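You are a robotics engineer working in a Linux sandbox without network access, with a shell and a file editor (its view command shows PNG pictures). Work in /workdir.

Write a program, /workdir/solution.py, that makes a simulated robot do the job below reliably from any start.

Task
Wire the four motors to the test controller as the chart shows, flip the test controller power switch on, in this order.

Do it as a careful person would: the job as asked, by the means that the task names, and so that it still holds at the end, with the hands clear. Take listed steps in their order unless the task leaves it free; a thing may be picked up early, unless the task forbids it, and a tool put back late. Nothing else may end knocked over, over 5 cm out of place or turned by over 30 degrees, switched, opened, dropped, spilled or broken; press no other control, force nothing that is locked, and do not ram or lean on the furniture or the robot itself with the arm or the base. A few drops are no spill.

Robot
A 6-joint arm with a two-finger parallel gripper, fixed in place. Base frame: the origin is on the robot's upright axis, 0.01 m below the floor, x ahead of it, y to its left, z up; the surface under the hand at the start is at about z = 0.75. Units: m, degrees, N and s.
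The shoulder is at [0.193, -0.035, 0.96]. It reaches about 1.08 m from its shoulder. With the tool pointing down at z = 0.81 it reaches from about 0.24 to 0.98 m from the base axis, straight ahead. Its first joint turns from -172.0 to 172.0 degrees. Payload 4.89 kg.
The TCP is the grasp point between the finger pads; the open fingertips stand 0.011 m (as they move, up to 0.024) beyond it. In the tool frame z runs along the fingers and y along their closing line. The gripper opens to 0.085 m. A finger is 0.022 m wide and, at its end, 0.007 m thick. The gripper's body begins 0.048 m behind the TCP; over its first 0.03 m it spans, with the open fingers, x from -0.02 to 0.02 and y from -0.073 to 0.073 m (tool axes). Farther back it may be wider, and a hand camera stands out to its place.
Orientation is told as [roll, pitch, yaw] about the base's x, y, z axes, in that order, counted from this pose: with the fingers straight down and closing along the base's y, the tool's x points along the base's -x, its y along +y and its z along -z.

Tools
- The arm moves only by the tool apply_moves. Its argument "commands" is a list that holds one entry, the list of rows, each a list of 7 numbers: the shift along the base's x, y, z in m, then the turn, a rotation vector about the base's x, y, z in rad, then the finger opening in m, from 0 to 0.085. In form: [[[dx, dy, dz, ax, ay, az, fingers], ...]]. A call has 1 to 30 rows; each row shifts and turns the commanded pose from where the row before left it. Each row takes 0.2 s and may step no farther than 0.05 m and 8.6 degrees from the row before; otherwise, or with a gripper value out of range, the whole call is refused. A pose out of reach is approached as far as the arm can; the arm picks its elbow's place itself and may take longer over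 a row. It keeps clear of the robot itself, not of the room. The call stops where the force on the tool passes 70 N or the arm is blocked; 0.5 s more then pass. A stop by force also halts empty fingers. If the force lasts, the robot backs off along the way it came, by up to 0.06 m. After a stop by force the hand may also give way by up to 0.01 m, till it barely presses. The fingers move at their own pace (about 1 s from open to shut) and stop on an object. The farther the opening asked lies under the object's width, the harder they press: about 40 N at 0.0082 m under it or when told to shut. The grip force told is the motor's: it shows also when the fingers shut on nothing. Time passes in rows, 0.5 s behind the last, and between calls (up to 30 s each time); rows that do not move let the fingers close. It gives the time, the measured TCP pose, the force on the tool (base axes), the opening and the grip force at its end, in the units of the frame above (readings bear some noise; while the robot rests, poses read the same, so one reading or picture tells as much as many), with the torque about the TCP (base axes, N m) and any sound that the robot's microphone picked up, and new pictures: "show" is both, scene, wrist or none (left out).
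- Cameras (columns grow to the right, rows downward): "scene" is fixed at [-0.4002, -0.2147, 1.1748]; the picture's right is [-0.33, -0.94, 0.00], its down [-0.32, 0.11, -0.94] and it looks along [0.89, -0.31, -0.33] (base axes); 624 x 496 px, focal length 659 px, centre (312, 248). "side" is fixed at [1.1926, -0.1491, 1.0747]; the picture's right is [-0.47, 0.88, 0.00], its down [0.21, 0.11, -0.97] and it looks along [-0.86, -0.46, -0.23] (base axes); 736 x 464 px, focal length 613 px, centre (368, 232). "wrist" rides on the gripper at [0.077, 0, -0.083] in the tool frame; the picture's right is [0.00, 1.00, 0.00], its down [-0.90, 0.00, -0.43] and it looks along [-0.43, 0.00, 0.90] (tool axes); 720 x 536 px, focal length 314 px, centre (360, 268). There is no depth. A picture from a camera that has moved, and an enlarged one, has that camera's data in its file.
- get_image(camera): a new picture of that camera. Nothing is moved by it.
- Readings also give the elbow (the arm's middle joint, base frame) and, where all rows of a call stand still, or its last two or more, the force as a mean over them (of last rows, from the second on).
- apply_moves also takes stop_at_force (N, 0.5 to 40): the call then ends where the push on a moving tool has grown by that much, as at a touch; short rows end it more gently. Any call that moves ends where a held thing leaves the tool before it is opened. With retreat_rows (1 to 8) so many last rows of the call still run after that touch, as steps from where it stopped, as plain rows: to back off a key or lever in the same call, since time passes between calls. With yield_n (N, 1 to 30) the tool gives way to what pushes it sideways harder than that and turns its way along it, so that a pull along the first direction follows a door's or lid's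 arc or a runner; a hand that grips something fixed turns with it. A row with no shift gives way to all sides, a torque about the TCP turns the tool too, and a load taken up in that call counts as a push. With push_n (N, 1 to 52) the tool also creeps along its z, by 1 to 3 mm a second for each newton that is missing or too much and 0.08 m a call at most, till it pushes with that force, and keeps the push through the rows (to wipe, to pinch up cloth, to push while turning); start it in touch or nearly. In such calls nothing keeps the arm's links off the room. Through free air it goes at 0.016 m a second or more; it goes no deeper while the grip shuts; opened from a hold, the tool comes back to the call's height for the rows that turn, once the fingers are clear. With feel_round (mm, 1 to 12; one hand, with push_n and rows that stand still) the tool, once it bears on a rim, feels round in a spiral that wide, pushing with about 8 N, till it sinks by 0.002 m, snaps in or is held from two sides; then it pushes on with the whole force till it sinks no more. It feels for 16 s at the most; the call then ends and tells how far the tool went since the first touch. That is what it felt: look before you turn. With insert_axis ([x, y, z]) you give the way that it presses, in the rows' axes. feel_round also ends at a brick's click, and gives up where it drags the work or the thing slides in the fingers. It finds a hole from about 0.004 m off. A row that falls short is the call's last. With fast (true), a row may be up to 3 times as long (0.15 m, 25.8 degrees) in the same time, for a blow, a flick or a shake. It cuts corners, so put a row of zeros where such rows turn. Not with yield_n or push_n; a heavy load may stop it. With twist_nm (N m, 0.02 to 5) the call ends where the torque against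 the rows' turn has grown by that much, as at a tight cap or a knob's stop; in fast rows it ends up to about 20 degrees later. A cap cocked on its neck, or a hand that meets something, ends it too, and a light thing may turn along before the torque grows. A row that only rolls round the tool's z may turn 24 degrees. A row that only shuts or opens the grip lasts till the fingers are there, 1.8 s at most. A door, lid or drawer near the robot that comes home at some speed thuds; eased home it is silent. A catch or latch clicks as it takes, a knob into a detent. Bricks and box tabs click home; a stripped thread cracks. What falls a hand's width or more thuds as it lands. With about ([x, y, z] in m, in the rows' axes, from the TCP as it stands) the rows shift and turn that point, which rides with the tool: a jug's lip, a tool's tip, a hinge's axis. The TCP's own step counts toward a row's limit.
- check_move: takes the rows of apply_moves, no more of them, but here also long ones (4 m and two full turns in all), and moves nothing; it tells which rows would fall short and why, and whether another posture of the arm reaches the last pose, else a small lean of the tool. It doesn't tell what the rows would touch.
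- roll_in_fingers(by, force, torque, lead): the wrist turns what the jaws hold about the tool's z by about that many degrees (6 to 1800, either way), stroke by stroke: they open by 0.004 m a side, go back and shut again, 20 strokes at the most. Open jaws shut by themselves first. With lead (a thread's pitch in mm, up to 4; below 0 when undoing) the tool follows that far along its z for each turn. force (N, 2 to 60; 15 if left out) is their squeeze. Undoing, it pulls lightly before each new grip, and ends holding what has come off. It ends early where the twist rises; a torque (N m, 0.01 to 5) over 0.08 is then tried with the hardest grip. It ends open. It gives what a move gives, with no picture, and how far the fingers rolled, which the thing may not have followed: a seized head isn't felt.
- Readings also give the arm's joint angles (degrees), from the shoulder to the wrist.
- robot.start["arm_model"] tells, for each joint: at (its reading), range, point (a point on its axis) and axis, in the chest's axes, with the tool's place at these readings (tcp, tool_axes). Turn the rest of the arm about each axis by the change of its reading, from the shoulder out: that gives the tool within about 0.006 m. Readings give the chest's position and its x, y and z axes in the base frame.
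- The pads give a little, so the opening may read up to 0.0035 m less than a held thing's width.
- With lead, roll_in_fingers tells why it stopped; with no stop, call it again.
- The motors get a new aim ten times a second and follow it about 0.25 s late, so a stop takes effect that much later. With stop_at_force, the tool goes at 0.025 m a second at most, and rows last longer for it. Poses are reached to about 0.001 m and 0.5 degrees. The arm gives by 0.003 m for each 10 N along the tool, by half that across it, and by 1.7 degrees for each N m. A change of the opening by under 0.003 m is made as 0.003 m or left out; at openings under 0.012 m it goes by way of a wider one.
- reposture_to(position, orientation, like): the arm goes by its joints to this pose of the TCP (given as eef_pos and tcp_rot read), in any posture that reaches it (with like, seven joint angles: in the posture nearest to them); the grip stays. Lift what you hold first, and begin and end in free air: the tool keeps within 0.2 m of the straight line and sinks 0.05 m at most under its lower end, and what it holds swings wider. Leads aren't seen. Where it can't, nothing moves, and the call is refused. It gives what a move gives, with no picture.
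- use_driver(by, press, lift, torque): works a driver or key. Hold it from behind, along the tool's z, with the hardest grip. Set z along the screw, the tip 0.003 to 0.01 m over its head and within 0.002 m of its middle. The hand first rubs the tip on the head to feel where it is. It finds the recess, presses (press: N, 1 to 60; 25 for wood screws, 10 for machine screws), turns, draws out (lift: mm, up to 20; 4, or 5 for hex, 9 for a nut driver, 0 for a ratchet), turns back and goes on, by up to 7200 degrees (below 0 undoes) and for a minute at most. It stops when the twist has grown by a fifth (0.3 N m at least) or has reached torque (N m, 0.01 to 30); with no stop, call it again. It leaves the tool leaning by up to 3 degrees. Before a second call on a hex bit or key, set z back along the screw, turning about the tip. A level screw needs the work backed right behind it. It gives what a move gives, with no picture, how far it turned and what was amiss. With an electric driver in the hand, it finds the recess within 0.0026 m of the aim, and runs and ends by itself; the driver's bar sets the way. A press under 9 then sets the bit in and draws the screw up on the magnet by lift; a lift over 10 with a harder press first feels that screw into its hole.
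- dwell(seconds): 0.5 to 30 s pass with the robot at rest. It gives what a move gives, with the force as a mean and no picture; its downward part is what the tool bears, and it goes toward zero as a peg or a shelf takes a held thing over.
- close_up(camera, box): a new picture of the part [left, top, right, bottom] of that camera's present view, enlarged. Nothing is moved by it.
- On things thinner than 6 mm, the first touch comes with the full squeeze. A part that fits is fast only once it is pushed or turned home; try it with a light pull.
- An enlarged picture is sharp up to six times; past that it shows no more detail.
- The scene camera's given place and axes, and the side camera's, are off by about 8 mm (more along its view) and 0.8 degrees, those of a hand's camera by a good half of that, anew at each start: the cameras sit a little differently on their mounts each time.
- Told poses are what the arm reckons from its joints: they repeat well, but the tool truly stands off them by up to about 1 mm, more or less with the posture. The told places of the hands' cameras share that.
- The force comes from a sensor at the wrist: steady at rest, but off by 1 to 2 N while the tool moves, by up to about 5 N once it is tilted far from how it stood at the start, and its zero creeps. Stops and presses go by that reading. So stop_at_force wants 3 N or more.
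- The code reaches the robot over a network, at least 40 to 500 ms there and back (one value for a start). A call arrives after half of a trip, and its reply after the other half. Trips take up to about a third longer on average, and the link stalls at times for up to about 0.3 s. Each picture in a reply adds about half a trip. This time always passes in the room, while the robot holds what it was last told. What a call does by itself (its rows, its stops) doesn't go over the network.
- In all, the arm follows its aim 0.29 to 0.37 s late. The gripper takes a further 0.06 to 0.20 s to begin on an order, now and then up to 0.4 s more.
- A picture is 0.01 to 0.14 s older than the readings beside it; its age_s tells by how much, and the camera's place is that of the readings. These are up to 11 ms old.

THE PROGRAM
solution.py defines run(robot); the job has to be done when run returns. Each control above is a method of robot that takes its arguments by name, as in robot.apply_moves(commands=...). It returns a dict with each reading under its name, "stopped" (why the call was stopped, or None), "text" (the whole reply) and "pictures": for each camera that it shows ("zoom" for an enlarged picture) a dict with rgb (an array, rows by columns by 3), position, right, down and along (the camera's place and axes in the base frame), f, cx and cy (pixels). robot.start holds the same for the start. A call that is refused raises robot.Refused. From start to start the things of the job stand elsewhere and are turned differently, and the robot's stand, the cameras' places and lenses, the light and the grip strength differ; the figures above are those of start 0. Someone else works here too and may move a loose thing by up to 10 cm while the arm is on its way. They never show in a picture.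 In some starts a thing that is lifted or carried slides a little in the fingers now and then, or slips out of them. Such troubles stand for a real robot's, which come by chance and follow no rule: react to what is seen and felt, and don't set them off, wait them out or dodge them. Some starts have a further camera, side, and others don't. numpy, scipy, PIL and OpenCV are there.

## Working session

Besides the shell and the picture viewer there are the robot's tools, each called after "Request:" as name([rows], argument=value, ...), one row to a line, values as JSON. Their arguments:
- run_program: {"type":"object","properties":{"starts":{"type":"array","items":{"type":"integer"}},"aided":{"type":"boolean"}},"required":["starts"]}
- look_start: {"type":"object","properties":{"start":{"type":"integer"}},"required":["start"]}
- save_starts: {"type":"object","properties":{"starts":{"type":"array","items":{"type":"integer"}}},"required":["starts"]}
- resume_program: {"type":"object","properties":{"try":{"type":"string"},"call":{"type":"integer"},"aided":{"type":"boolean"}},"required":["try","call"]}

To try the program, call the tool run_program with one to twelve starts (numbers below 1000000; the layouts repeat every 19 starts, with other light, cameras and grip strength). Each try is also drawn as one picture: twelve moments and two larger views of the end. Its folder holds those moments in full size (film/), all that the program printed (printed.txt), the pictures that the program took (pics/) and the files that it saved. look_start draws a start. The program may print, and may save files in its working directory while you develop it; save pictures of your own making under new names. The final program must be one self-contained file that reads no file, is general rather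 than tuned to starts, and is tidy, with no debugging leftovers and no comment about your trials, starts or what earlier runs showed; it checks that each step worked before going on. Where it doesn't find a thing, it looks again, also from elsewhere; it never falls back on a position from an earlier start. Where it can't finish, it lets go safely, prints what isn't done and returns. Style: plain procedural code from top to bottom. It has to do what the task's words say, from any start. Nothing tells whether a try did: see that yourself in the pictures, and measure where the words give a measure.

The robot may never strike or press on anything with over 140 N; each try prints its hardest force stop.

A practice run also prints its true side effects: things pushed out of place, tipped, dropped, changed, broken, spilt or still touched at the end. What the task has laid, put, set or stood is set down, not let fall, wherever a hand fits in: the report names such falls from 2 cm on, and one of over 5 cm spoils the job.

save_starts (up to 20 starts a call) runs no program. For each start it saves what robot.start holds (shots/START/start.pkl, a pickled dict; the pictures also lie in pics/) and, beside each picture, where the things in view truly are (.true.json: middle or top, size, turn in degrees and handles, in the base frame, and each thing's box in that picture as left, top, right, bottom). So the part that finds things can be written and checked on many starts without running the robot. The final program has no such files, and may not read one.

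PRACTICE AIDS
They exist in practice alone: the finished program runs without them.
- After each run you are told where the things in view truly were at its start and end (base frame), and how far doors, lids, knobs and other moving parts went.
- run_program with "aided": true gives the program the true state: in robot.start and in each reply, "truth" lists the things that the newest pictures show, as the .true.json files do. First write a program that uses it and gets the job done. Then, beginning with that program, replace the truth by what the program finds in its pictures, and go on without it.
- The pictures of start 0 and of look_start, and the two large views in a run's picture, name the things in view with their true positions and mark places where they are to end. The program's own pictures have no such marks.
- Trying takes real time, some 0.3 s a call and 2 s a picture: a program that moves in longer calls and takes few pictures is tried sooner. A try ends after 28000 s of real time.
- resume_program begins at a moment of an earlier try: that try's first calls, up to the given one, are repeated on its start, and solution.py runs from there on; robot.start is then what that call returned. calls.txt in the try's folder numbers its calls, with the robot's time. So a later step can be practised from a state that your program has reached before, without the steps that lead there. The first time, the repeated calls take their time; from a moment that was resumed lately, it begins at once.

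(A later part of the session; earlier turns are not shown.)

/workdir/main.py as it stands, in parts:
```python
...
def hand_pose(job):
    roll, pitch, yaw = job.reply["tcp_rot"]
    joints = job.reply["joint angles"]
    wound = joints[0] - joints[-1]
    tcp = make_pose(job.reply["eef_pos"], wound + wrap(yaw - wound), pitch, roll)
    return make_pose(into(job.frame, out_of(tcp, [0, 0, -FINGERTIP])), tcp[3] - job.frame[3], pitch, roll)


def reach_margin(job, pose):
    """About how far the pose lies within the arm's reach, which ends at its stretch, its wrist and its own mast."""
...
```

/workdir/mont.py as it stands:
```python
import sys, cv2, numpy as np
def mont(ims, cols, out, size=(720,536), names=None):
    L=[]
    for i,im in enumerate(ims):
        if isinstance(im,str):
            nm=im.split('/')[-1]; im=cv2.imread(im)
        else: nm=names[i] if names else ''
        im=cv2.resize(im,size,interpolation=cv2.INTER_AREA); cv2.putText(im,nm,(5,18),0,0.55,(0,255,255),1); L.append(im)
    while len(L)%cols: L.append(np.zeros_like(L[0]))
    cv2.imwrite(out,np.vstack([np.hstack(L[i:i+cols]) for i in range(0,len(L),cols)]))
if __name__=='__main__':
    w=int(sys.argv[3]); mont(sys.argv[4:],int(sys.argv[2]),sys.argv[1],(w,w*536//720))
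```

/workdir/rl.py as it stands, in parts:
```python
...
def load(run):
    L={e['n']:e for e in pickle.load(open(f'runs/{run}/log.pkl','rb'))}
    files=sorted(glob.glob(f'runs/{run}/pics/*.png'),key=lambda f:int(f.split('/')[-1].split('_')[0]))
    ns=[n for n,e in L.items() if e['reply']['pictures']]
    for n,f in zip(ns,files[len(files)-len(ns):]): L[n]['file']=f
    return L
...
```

```bash
cd /workdir && python3 - <<'E'
import pickle
L=pickle.load(open('runs/014_start35/log.pkl','rb'))
for e in L[:6]+L[164:168]:
    print(e['n'],e['name'],[[round(v,3) for v in r] for r in e['kw']['commands'][0]][:3]); print(e['reply']['text'][:700]); print()
print(L[0]['last'])
E
```

```text
1 check_move [[0.27, 0.104, -0.048, -0.077, -0.181, -0.804, 0.085], [0.277, 0.106, -0.049, -0.185, -0.07, -0.804, 0.085]]
would fall short: row 1, 2 (row 1: the arm would meet the robot's body; short by 0.294 m and 48.0 degrees; another posture of the arm reaches the last pose)

2 check_move [[0.547, 0.0, 0.0, 0.0, 0.0, 0.0, 0.085], [-0.003, 0.104, -0.048, -0.077, -0.181, -0.804, 0.085], [0.004, 0.106, -0.049, -0.185, -0.07, -0.804, 0.085]]
would fall short: row 1, 2, 3 (row 1: the arm would meet the robot's body; short by 0.541 m and 0.0 degrees; another posture of the arm reaches the last pose)

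3 check_move [[0.0, 0.202, 0.0, 0.0, 0.0, 0.0, 0.085], [0.27, 0.003, -0.048, -0.077, -0.181, -0.804, 0.085], [0.277, 0.006, -0.049, -0.185, -0.07, -0.804, 0.085]]
would fall short: row 1, 2, 3 (row 1: the arm would meet the robot's body; short by 0.202 m and 0.0 degrees; another posture of the arm reaches the last pose)

4 check_move [[-0.003, 0.104, -0.048, -0.077, -0.181, -0.804, 0.085], [0.004, 0.106, -0.049, -0.185, -0.07, -0.804, 0.085], [0.547, 0.0, 0.0, 0.0, 0.0, 0.0, 0.085]]
would fall short: row 1, 2, 3 (row 1: the arm would meet the robot's body; short by 0.115 m and 48.0 degrees; another posture of the arm reaches the last pose)

5 check_move [[0.27, 0.003, -0.048, -0.077, -0.181, -0.804, 0.085], [0.277, 0.006, -0.049, -0.185, -0.07, -0.804, 0.085], [0.0, 0.202, 0.0, 0.0, 0.0, 0.0, 0.085]]
would fall short: row 1, 2, 3 (row 1: the arm would meet the robot's body; short by 0.272 m and 47.0 degrees; another posture of the arm reaches the last pose)

6 check_move [[0.271, 0.067, -0.039, -0.035, -0.082, -0.806, 0.085], [0.273, 0.068, -0.039, -0.084, -0.032, -0.806, 0.085]]
would fall short: row 1, 2 (row 1: the arm would meet the robot's body; short by 0.28 m and 47.0 degrees; another posture of the arm reaches the last pose)

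165 check_move [[0.535, -0.008, -0.096, 0.201, -0.348, 1.034, 0.085], [0.0, 0.644, 0.0, 0.0, 0.0, 0.0, 0.085], [0.0, 0.644, 0.0, 0.0, 0.0, 0.0, 0.085]]
every row is in reach

166 apply_moves [[0.038, 0.0, -0.007, 0.001, -0.027, 0.075, 0.085], [0.038, -0.0, -0.007, 0.003, -0.027, 0.075, 0.085], [0.038, -0.0, -0.007, 0.005, -0.027, 0.075, 0.085]]
time: 67.9
eef_pos: [-0.2185, -0.7426, 1.1014]
tcp_rot: [0.0, 0.0, 0.5]
force: [0.2, 0.2, 0.0]
ft_torque: [-0.02, 0.02, -0.01]
opening: 0.0853
grip_force: 0.0
joint angles: [-120.3, 44.6, 0.0, 33.5, 78.1, 90.0, -120.8]
elbow: [-0.084, -0.261, 1.263]
out of reach, approached as far as the arm can: row 1 (row 1: the arm would meet the robot's body; short by 0.032 m and 4.0 degrees)
joints allow a turn about the tool's z of: [290.0, -50.0]
chest position: [-0.0, -0.0, 0.9601]
chest axes: [[1.0, 0.0, 0.0], [0.0, 1.0, 0.0], [0.0, 0.0, 1.0]]

167 check_move [[0.283, 0.674, -0.039, 0.023, -0.085, 0.519, 0.085], [0.284, 0.672, -0.039, 0.063, -0.062, 0.519, 0.085]]
would fall short: row 1, 2 (row 1: the arm would meet the robot's body; short by 0.732 m and 30.0 degrees; another posture of the arm reaches the last pose)

168 check_move [[0.569, 0.0, 0.0, 0.0, 0.0, 0.0, 0.085], [-0.002, 0.674, -0.039, 0.023, -0.085, 0.519, 0.085], [-0.0, 0.672, -0.039, 0.063, -0.062, 0.519, 0.085]]
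would fall short: row 1, 2, 3 (row 1: the arm would meet the robot's body; short by 0.569 m and 0.0 degrees; another posture of the arm reaches the last pose)

{'stopped': None, 'text': 'time: 0.0\neef_pos: [-0.2243, -0.7426, 1.1026]\ntcp_rot: [0.0, 0.0, 0.0]\nforce: [0.0, 0.0, 0.0]\nft_torque: [0.0, 0.0, 0.0]\nopening: 0.0853\ngrip_force: 0.0\njoint angles: [-120.7, 45.1, 0.0, 32.4, 77.5, 90.0, -120.6]\nelbow: [-0.0881, -0.263, 1.2602]\nchest position: [-0.0, -0.0, 0.9601]\nchest axes: [[1.0, 0.0, 0.0], [0.0, 1.0, 0.0], [0.0, 0.0, 1.0]]', 'time': 0.0, 'eef_pos': [-0.2243, -0.7426, 1.1026], 'tcp_rot': [0.0, 0.0, 0.0], 'force': [0.0, 0.0, 0.0], 'ft_torque': [0.0, 0.0, 0.0], 'opening': 0.0853, 'grip_force': 0.0, 'joint angles': [-120.7, 45.1, 0.0, 32.4, 77.5, 90.0, -120.6], 'elbow': [-0.0881, -0.263, 1.2602], 'chest position': [-0.0, -0.0, 0.9601], 'chest axes': [[1.0, 0.0, 0.0], [0.0, 1.0, 0.0], [0.0, 0.0, 1.0]], 'truth': [{'name': 'red lead', 'centre': [0.45, -0.594, 0.734], 'corners': [[0.254, -0.637, 0.738], [0.254, -0.637, 0.738], [0.65, -0.578, 0.738], [0.65, -0.578, 0.738]], 'top_z': 0.738}, {'name': 'red plug', 'centre': [0.673, -0.578, 0.738], 'size': [0.018, 0.014, 0.037], 'yaw': -90.0, 'tilt': 90, 'foot_top_z': [0.731, 0.745]}, {'name': 'red plug', 'centre': [0.231, -0.642, 0.738], 'size': [0.018, 0.014, 0.037], 'yaw': 102.0, 'tilt': 89, 'foot_top_z': [0.73, 0.745]}, {'name': 'green lead', 'centre': [0.242, -0.464, 0.733], 'corners': [[0.043, -0.43, 0.738], [0.441, -0.498, 0.738], [0.441, -0.498, 0.738], [0.043, -0.43, 0.738]], 'top_z': 0.738}, {'name': 'green plug', 'centre': [0.464, -0.502, 0.738], 'size': [0.018, 0.014, 0.037], 'yaw': -100.0, 'tilt': 90, 'foot_top_z': [0.731, 0.745]}, {'name': 'green plug', 'centre': [0.02, -0.426, 0.738], 'size': [0.018, 0.014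, 0.037], 'yaw': 80.0, 'tilt': 90, 'foot_top_z': [0.731, 0.745]}, {'name': 'blue lead', 'centre': [0.323, -0.612, 0.733], 'corners': [[0.126, -0.572, 0.738], [0.521, -0.631, 0.738], [0.521, -0.631, 0.738], [0.126, -0.572, 0.738]], 'top_z': 0.738}, {'name': 'blue plug', 'centre': [0.544, -0.632, 0.738], 'size': [0.018, 0.014, 0.037], 'yaw': -92.0, 'tilt': 90, 'foot_top_z': [0.731, 0.745]}, {'name': 'blue plug', 'centre': [0.103, -0.57, 0.738], 'size': [0.018, 0.014, 0.037], 'yaw': 84.0, 'tilt': 90, 'foot_top_z': [0.731, 0.745]}, {'name': 'yellow lead', 'centre': [0.338, -0.442, 0.734], 'corners': [[0.136, -0.456, 0.739], [0.136, -0.456, 0.739], [0.54, -0.436, 0.738], [0.54, -0.436, 0.738]], 'top_z': 0.739}, {'name': 'yellow plug', 'centre': [0.563, -0.435, 0.738], 'size': [0.018, 0.014, 0.037], 'yaw': -88.0, 'tilt': 90, 'foot_top_z': [0.731, 0.745]}, {'name': 'yellow plug', 'centre': [0.113, -0.46, 0.738], 'size': [0.018, 0.014, 0.037], 'yaw': 101.0, 'tilt': 88, 'foot_top_z': [0.73, 0.746]}, {'name': 'test controller power switch', 'centre': [0.248, -0.693, 0.812], 'handles': [[0.249, -0.693, 0.814]], 'moves': 'turns', 'axis': [-0.03, -1.0, 0.0], 'pivot': [0.241, -0.692, 0.795], 'now': -22.0, 'shut_open': [-22.0, 22.0]}]}
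```

```bash
cd /workdir && cat ins.py | head -40; python3 ins.py 1.3 013 014 | cut -c1-200 | tail -60
```

```text
import sys,glob,re,numpy as np
np.set_printoptions(precision=1,suppress=True,linewidth=200)
num=lambda s:np.array([float(x) for x in s.replace('|',' ').split()])
A=[]
for d in sorted(sum([glob.glob(f'runs/{a}*') for a in sys.argv[2:]],[])):
    T=open(d+'/log.txt').read().split('\n')
    for i,l in enumerate(T):
        if l.startswith('## plug_in'): tag=l.split()[2][0]+l.split()[-1]
        if 'mouth_offset' in l:
            held=num(re.findall(r'\[(.*?)\]',T[i-1])[0]);m=num(re.findall(r'\[(.*?)\]',l)[0])
            k=next((k for k in range(i,i+6) if 'tip_depth' in T[k]),None)
            if k is None: continue
            h,F=[num(x) for x in re.findall(r'\[(.*?)\]',T[k-1])[:2]];dep=float(T[k].split()[-1])
            ph=[];j=k+1
            while 'press_home' in T[j] and ' F ' in T[j]: ph.append(T[j]);j+=1
            F2=num(re.findall(r'\[(.*?)\]',ph[-1])[1]) if ph else np.zeros(3)
            row=[*held[:5],m[0],m[2],*F,dep,F2[0],F2[2]];A.append(row)
            if dep<float(sys.argv[1]) or len(ph)!=2: print(d[5:],T[k-1].split()[0],tag,np.array(row),len(ph)-1,'snap' in ' '.join(ph))
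A=np.array(A);print('hx hy hz hyaw hpitch mx mz Fx Fy Fz depth F2x F2z',len(A))
for f in (np.mean,np.std,np.min,np.max): print(f(A,axis=0))
013_start12 52 r6 [ 2.6  0.3  2.5  0.3  6.1  0.3 -0.2 -4.  17.2  3.5  0.9  0.   0. ] -1 False
013_start14 244 g7 [ 2.3 -0.7  2.9  0.3  6.1 -0.2 -0.3 -2.7 14.7  3.9  1.2 -0.9  1.2] 1 True
013_start5 70 b0 [ 2.9  0.2  3.9 -1.4  6.  -0.2 -0.3  0.3 18.8  6.8  0.6  0.   0. ] -1 False
013_start5 75 b0 [ 3.2 -0.   3.3 -1.3  5.5 -0.2 -0.3  0.1 22.5  3.8  0.1  0.   0. ] -1 False
013_start5 80 b0 [ 2.6  0.1  3.3 -3.3  3.7 -0.2 -0.4 -0.  20.4  6.6 -0.4  0.   0. ] -1 False
013_start5 85 b0 [ 2.8 -0.6  3.3 -3.2  3.5 -0.2 -0.3 -2.4 20.6  5.3 -0.2  0.   0. ] -1 False
013_start5 90 b0 [ 2.7 -0.7  3.5 -3.   3.5 -0.2 -0.3 -0.5 16.7  4.7  1.2  0.   0. ] -1 False
013_start5 95 b0 [ 2.8 -0.7  3.6 -2.6  3.1 -0.3  0.   0.4 19.3  2.8 -0.2  0.   0. ] -1 False
013_start5 100 b0 [ 2.8 -0.2  3.4 -2.6  3.1 -0.3 -0.1  1.  17.7  2.7 -0.1  0.   0. ] -1 False
013_start5 124 b0 [ 2.3 -0.2  2.3 -0.3  4.  -0.3 -0.4 -0.5 16.3  4.3  1.2  0.   0. ] -1 False
013_start5 129 b0 [ 2.2 -0.5  2.2 -0.4  3.9 -0.4 -0.3  1.2 14.   4.4  1.4  1.8 -1.2] 2 True
013_start7 68 b0 [ 2.  -0.5  3.4 -0.9  6.9  0.  -0.2 -2.  16.2  3.8  1.1  0.   0. ] -1 False
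013_start9 206 g7 [ 1.5  1.   3.   0.3  6.1  0.1 -0.4 -4.2 14.8  3.3  1.1  0.   0. ] -1 False
014_start21 177 g7 [ 2.7  0.2  0.9  0.4 16.1 -0.1 -0.4 -5.5 18.5  3.3  0.9  0.   0. ] -1 False
014_start21 182 g7 [ 2.7  0.   0.5  0.3 16.2 -0.2 -0.3 -3.7 14.8 -0.4  1.1  0.   0. ] -1 False
014_start21 187 g7 [ 2.6  0.4  0.3  0.3 16.2  0.2 -0.7 -5.7 20.7  3.6 -0.3  0.   0. ] -1 False
014_start21 192 g7 [ 2.6  0.5  0.6  0.2 16.2  0.2 -0.5 -4.5 20.6  2.2 -0.4  0.   0. ] -1 False
014_start24 70 b0 [ 1.9 -0.9  4.3 -1.2  3.4 -0.1  0.2 -0.  16.7  4.   0.8  0.   0. ] -1 False
014_start24 75 b0 [ 1.9 -1.3  4.2 -1.3  2.6 -0.2  0.3 -0.9 18.1  4.   1.2  0.   0. ] -1 False
014_start24 80 b0 [ 1.9 -1.2  3.6 -1.   3.1  0.   0.2 -0.7 19.5  3.3 -0.3  0.   0. ] -1 False
014_start37 51 b0 [ 3.2 -0.6  0.3  0.1 -3.7  0.1 -0.2  0.5 11.2  3.7  3.7 -0.3 -2.7] 3 True
hx hy hz hyaw hpitch mx mz Fx Fy Fz depth F2x F2z 200
[ 2.3 -0.1  2.2 -0.1  6.5 -0.  -0.1 -1.  11.6  2.6  2.8  0.3  0.6]
[0.6 0.6 0.9 0.6 3.5 0.2 0.3 1.4 2.8 1.3 1.  1.1 1.2]
[-0.5 -1.6 -1.3 -3.3 -5.5 -0.6 -0.8 -5.7  7.1 -0.8 -0.4 -3.3 -2.7]
[ 4.2  1.3  7.8  0.7 25.5  0.5  1.   1.6 22.5  6.8  4.2  3.7  3.7]
```

Request:
save_starts(starts=[35,38,39,40,41,42,43,44,45,46,47,48,49,50,51,52,53,54,55,56])

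```text
shots/35: start.pkl, pics/000_scene.true.json, pics/000_wrist.true.json, pics/000_side.true.json
shots/38: start.pkl, pics/000_scene.true.json, pics/000_wrist.true.json, pics/000_side.true.json
shots/39: start.pkl, pics/000_scene.true.json, pics/000_wrist.true.json, pics/000_side.true.json
shots/40: start.pkl, pics/000_scene.true.json, pics/000_wrist.true.json, pics/000_side.true.json
shots/41: start.pkl, pics/000_scene.true.json, pics/000_wrist.true.json, pics/000_side.true.json
shots/42: start.pkl, pics/000_scene.true.json, pics/000_wrist.true.json, pics/000_side.true.json
shots/43: start.pkl, pics/000_scene.true.json, pics/000_wrist.true.json, pics/000_side.true.json
shots/44: start.pkl, pics/000_scene.true.json, pics/000_wrist.true.json, pics/000_side.true.json
shots/45: start.pkl, pics/000_scene.true.json, pics/000_wrist.true.json, pics/000_side.true.json
shots/46: start.pkl, pics/000_scene.true.json, pics/000_wrist.true.json, pics/000_side.true.json
shots/47: start.pkl, pics/000_scene.true.json, pics/000_wrist.true.json, pics/000_side.true.json
shots/48: start.pkl, pics/000_scene.true.json, pics/000_wrist.true.json, pics/000_side.true.json
shots/49: start.pkl, pics/000_scene.true.json, pics/000_wrist.true.json, pics/000_side.true.json
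shots/50: start.pkl, pics/000_scene.true.json, pics/000_wrist.true.json, pics/000_side.true.json
shots/51: start.pkl, pics/000_scene.true.json, pics/000_wrist.true.json, pics/000_side.true.json
shots/52: start.pkl, pics/000_scene.true.json, pics/000_wrist.true.json, pics/000_side.true.json
shots/53: start.pkl, pics/000_scene.true.json, pics/000_wrist.true.json, pics/000_side.true.json
shots/54: start.pkl, pics/000_scene.true.json, pics/000_wrist.true.json, pics/000_side.true.json
shots/55: start.pkl, pics/000_scene.true.json, pics/000_wrist.true.json, pics/000_side.true.json
shots/56: start.pkl, pics/000_scene.true.json, pics/000_wrist.true.json, pics/000_side.true.json
```

```bash
cd /workdir && cat t_find.py; python3 - <<'E'
import pickle,glob,numpy as np
np.set_printoptions(precision=3,suppress=True,linewidth=200)
import main as M
from types import SimpleNamespace
for s in sorted((int(p.split('/')[1]) for p in glob.glob('shots/*/start.pkl')),key=lambda s:(s%19,s)):
    d=pickle.load(open(f'shots/{s}/start.pkl','rb'))
    job=SimpleNamespace(reply=d,frame=np.zeros(6))
    print(s%19,s,d['eef_pos'],d['tcp_rot'],d['joint angles'][:2],list(d['pictures']),round(M.reach_margin(job,M.hand_pose(job)),3))
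E
```

```text
import pickle,json,glob,sys,time
from main import *
np.set_printoptions(precision=4,suppress=True,linewidth=170)
def true_frame(T):
    sw=[t for t in T if 'switch' in t['name']][0]
    n=-np.array(sw['axis']);n/=np.linalg.norm(n);u=np.array([n[1],-n[0],0])
    return make_pose(np.array(sw['pivot'])+0.06*u+0.035*n-[0,0,0.064],bearing(u))
def truth(s): return sum([json.load(open(f))['things'] for f in glob.glob(f'shots/{s}/pics/*.true.json')],[])
if __name__=='__main__':
  for s in sorted(int(d.split('/')[1]) for d in glob.glob('shots/*')):
    d=pickle.load(open(f'shots/{s}/start.pkl','rb'));F=true_frame(truth(s));out=[]
    for cams in (('scene',),('side',),('scene','side')):
        if not all(c in d['pictures'] for c in cams): continue
        g=guess_work_areas(SimpleNamespace(start={'pictures':{c:d['pictures'][c] for c in cams}}))
        out.append((len(g),into(F,g[0][:3])[:2].round(2).tolist(),round(g[0][3]-F[3])))
    print(s,out)
0 0 [0.052, -0.5582, 1.0335] [-0.1, 0.0, 0.0] [-104.7, 8.6] ['scene', 'wrist', 'side'] 0.009
0 38 [0.3191, -0.3777, 1.0453] [0.0, 0.0, 0.0] [-72.6, -5.7] ['scene', 'wrist', 'side'] 0.166
1 1 [0.5627, -0.1721, 1.0812] [0.0, 0.0, 0.0] [-33.5, 3.6] ['scene', 'wrist', 'side'] 0.264
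1 39 [0.1045, -0.5799, 1.0253] [-0.1, 0.0, 0.0] [-98.9, 12.1] ['scene', 'wrist', 'side'] 0.043
2 2 [0.4036, -0.3199, 1.0801] [0.0, 0.0, 0.1] [-59.6, -5.1] ['scene', 'wrist', 'side'] 0.231
2 40 [-0.1286, -0.7652, 1.0071] [0.0, 0.0, 0.0] [-113.6, 42.2] ['scene', 'wrist', 'side'] 0.018
3 3 [0.2811, -0.4745, 1.034] [0.0, 0.0, 0.0] [-79.9, 3.9] ['scene', 'wrist', 'side'] 0.129
3 41 [-0.1304, -0.765, 0.9908] [0.0, -0.1, -0.1] [-113.8, 42.5] ['scene', 'wrist', 'side'] 0.02
4 4 [0.0338, -0.4735, 1.0475] [0.0, 0.0, 0.0] [-109.6, -3.4] ['scene', 'wrist', 'side'] -0.019
4 42 [0.0504, -0.5891, 1.0036] [0.0, 0.0, 0.0] [-104.1, 14.0] ['scene', 'wrist', 'side'] 0.019
5 5 [0.3817, -0.2651, 1.0141] [-0.1, 0.0, 0.1] [-58.2, -10.6] ['scene', 'wrist', 'side'] 0.228
5 43 [-0.1844, -0.7542, 0.9882] [-0.1, 0.0, -0.1] [-117.7, 43.2] ['scene', 'wrist', 'side'] 0.009
6 6 [0.3489, -0.4014, 1.042] [0.0, 0.0, 0.0] [-70.0, -0.3] ['scene', 'wrist', 'side'] 0.179
6 44 [0.611, -0.1366, 1.1036] [0.1, -0.1, 0.1] [-27.7, 8.2] ['scene', 'wrist', 'side'] 0.221
7 7 [0.0192, -0.5034, 1.0646] [0.0, 0.0, 0.0] [-110.0, 0.4] ['scene', 'wrist', 'side'] -0.022
7 45 [0.0678, -0.628, 1.0252] [0.0, 0.0, 0.0] [-101.6, 18.3] ['scene', 'wrist', 'side'] 0.033
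8 8 [0.4322, -0.1496, 1.0404] [0.0, 0.0, 0.0] [-41.4, -14.1] ['scene', 'wrist', 'side'] 0.236
8 46 [0.1046, -0.5962, 1.1067] [0.0, 0.0, 0.0] [-98.7, 12.4] ['scene', 'wrist', 'side'] 0.044
9 9 [0.4655, -0.1368, 1.1035] [0.0, 0.0, 0.0] [-36.9, -11.4] ['scene', 'wrist', 'side'] 0.303
9 47 [0.4943, -0.2068, 1.0919] [0.0, 0.1, -0.1] [-41.6, -3.6] ['scene', 'wrist', 'side'] 0.294
10 10 [0.6163, -0.0628, 1.0681] [0.0, 0.0, 0.1] [-20.3, 7.9] ['scene', 'wrist', 'side'] 0.25
10 48 [0.6163, -0.0638, 1.0682] [0.0, 0.0, 0.0] [-20.4, 7.9] ['scene', 'wrist', 'side'] 0.249
11 11 [0.3238, -0.552, 1.0294] [0.0, 0.0, -0.1] [-77.1, 16.0] ['scene', 'wrist', 'side'] 0.156
11 49 [0.4642, -0.2386, 1.093] [-0.2, 0.3, 0.0] [-46.9, -5.2] ['scene', 'wrist', 'side'] 0.294
12 12 [-0.1675, -0.7577, 0.9918] [0.0, 0.0, 0.0] [-116.5, 42.9] ['scene', 'wrist', 'side'] 0.012
12 50 [0.4584, -0.1607, 1.0191] [-0.1, 0.0, 0.0] [-40.1, -8.8] ['scene', 'wrist', 'side'] 0.241
13 13 [-0.009, -0.5213, 1.0316] [0.0, 0.0, 0.0] [-112.3, 4.3] ['scene', 'wrist', 'side'] -0.033
13 51 [-0.204, -0.7489, 0.9747] [-0.1, 0.1, 0.0] [-119.1, 43.7] ['scene', 'wrist', 'side'] 0.008
14 14 [0.4514, -0.2994, 1.0582] [0.1, 0.0, 0.0] [-53.2, -1.1] ['scene', 'wrist', 'side'] 0.262
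14 52 [0.3183, -0.3128, 1.0369] [-0.1, 0.0, 0.0] [-69.7, -13.3] ['scene', 'wrist', 'side'] 0.18
15 15 [0.1058, -0.4815, 1.1055] [0.0, 0.0, 0.0] [-100.7, -3.5] ['scene', 'wrist', 'side'] 0.025
15 53 [0.0065, -0.5605, 1.1141] [-0.1, 0.0, 0.0] [-109.3, 7.5] ['scene', 'wrist', 'side'] -0.015
16 16 [-0.1885, -0.7526, 1.0052] [0.0, 0.0, 0.0] [-118.0, 43.0] ['scene', 'wrist', 'side'] 0.005
16 35 [-0.2243, -0.7426, 1.1026] [0.0, 0.0, 0.0] [-120.7, 45.1] ['scene', 'wrist', 'side'] 0.017
16 54 [0.0438, -0.6381, 1.0235] [-0.1, 0.0, -0.1] [-103.6, 19.7] ['scene', 'wrist', 'side'] 0.024
17 17 [0.5743, -0.276, 1.1151] [0.0, 0.1, 0.1] [-41.5, 10.4] ['scene', 'wrist', 'side'] 0.2
17 55 [0.1768, -0.5, 1.0237] [0.0, -0.1, 0.0] [-92.0, 2.9] ['scene', 'wrist', 'side'] 0.068
18 18 [-0.0045, -0.5136, 1.0244] [0.0, 0.0, 0.0] [-112.1, 3.5] ['scene', 'wrist', 'side'] -0.032
18 56 [0.0318, -0.5681, 1.1008] [0.0, 0.0, 0.0] [-106.5, 8.5] ['scene', 'wrist', 'side'] 0.0
```

```bash
cd /workdir && cat rl.py; cat ed.py
```

```text
import pickle,sys,glob,json,time
from main import *
import main
from mont import mont
np.set_printoptions(precision=4,suppress=True,linewidth=200)
def load(run):
    L={e['n']:e for e in pickle.load(open(f'runs/{run}/log.pkl','rb'))}
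    files=sorted(glob.glob(f'runs/{run}/pics/*.png'),key=lambda f:int(f.split('/')[-1].split('_')[0]))
    ns=[n for n,e in L.items() if e['reply']['pictures']]
    for n,f in zip(ns,files[len(files)-len(ns):]): L[n]['file']=f
    return L
def job_at(L,n):
    j=SimpleNamespace(**L[n]['job']);j.reply=L[n]['last'];j.seated=set(j.seated);return j
def view_at(run,L,n):
    (c,p),=L[n]['reply']['pictures'].items();p=dict(p);p['rgb']=cv2.imread(L[n]['file'])[...,::-1].copy()
    return as_view(p,L[n]['job']['frame'],L[n]['job']['mount'])
def wide_at(run,L,n):
    left,right=view_at(run,L,n),view_at(run,L,n+1)
    seam, offset = int(left.centre[0]), int(round(left.centre[0] - right.centre[0]))
    left.rgb = np.hstack([left.rgb[:, :seam], right.rgb[:, seam - offset:]]);return left
def surveys(L): return [n for n,e in L.items() if e['name']=='close_up' and 'survey' in e['where']][::2]
def draw(view,leads):
    im=view.rgb[...,::-1].copy()
    for L in leads.values():
        for e in L.ends:
            for q in project(view,e.path).round().astype(int): cv2.circle(im,tuple(q.tolist()),1,(255,255,255),-1)
            if e.plug is not None: outline(im,view,e.plug,(255,0,255) if e.covered else (0,0,0))
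            for i,c in e.under: cv2.circle(im,tuple(project(view,e.path[i]).round().astype(int).tolist()),16,{'red':(0,0,255),'green':(0,255,0),'blue':(255,0,0),'yellow':(0,255,255)}[c],1)
    return im
def outline(im,view,p,col=(255,255,255)):
    for cs in (body_corners(),tip_corners()):
        cv2.polylines(im,[cv2.convexHull((project(view,out_of(p,cs))*8).round().astype(np.int32))],True,col,1,cv2.LINE_AA,3)
def true_plugs(e,colour=None):
    fr=e['job']['frame'];out=[]
    for t in e['reply'].get('truth') or []:
        if t['name'].endswith('plug') and (colour is None or t['name'].startswith(colour)):
            p=make_pose(into(fr,t['centre']),wrap(t['yaw']+90-fr[3]),t.get('tilt',90)-90);p[:3]=out_of(p,[-0.0045,0,0]);out.append(p)
    return out
if __name__=='__main__':
    run=sys.argv[1];L=load(run);S=surveys(L)
    if len(sys.argv)>2: S=[n for n in S if int(sys.argv[2])<=n<=int(sys.argv[3])]
    ims=[];names=[];last=None
    for n in S[:12]:
        v=wide_at(run,L,n);j=job_at(L,n);j.leans=[socket_leans(j,k) for k in range(8)];leads=find_leads(j,v);im=draw(v,leads)
        for lead,end,ready in open_tasks(j,leads):
            t=time.time();pl=(end.plug,SOCKETS[socket_for(j,lead,end)]+STAGE) if ready else plan_drawing(j,leads,lead,end)
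            if time.time()-t>2: print(n,'plan time',time.time()-t)
            if pl: cv2.arrowedLine(im,*[tuple(project(v,q[:3]).round().astype(int).tolist()) for q in pl],(255,255,0) if ready else (255,0,255),2,tipLength=0.06);break
        im=im[60:,130:-130];ims.append(im);names.append(str(n))
    mont(ims,min(3,len(ims)),'tmp/m.png',(660,660*ims[0].shape[0]//ims[0].shape[1]),names)
import re
def fn(name,new,path='/workdir/main.py'):
    s=open(path).read();a=s.index(f'\ndef {name}(')+1
    m=re.search(r'\n\n\n(?=def |# ---)',s[a:]);b=a+m.start() if m else len(s.rstrip('\n'))
    s=s[:a]+new.strip('\n')+s[b:] if new.strip() else s[:a]+s[b+3:]
    open(path,'w').write(s)
def rep(old,new,path='/workdir/main.py'):
    s=open(path).read();assert s.count(old)==1,(s.count(old),old);open(path,'w').write(s.replace(old,new))
```

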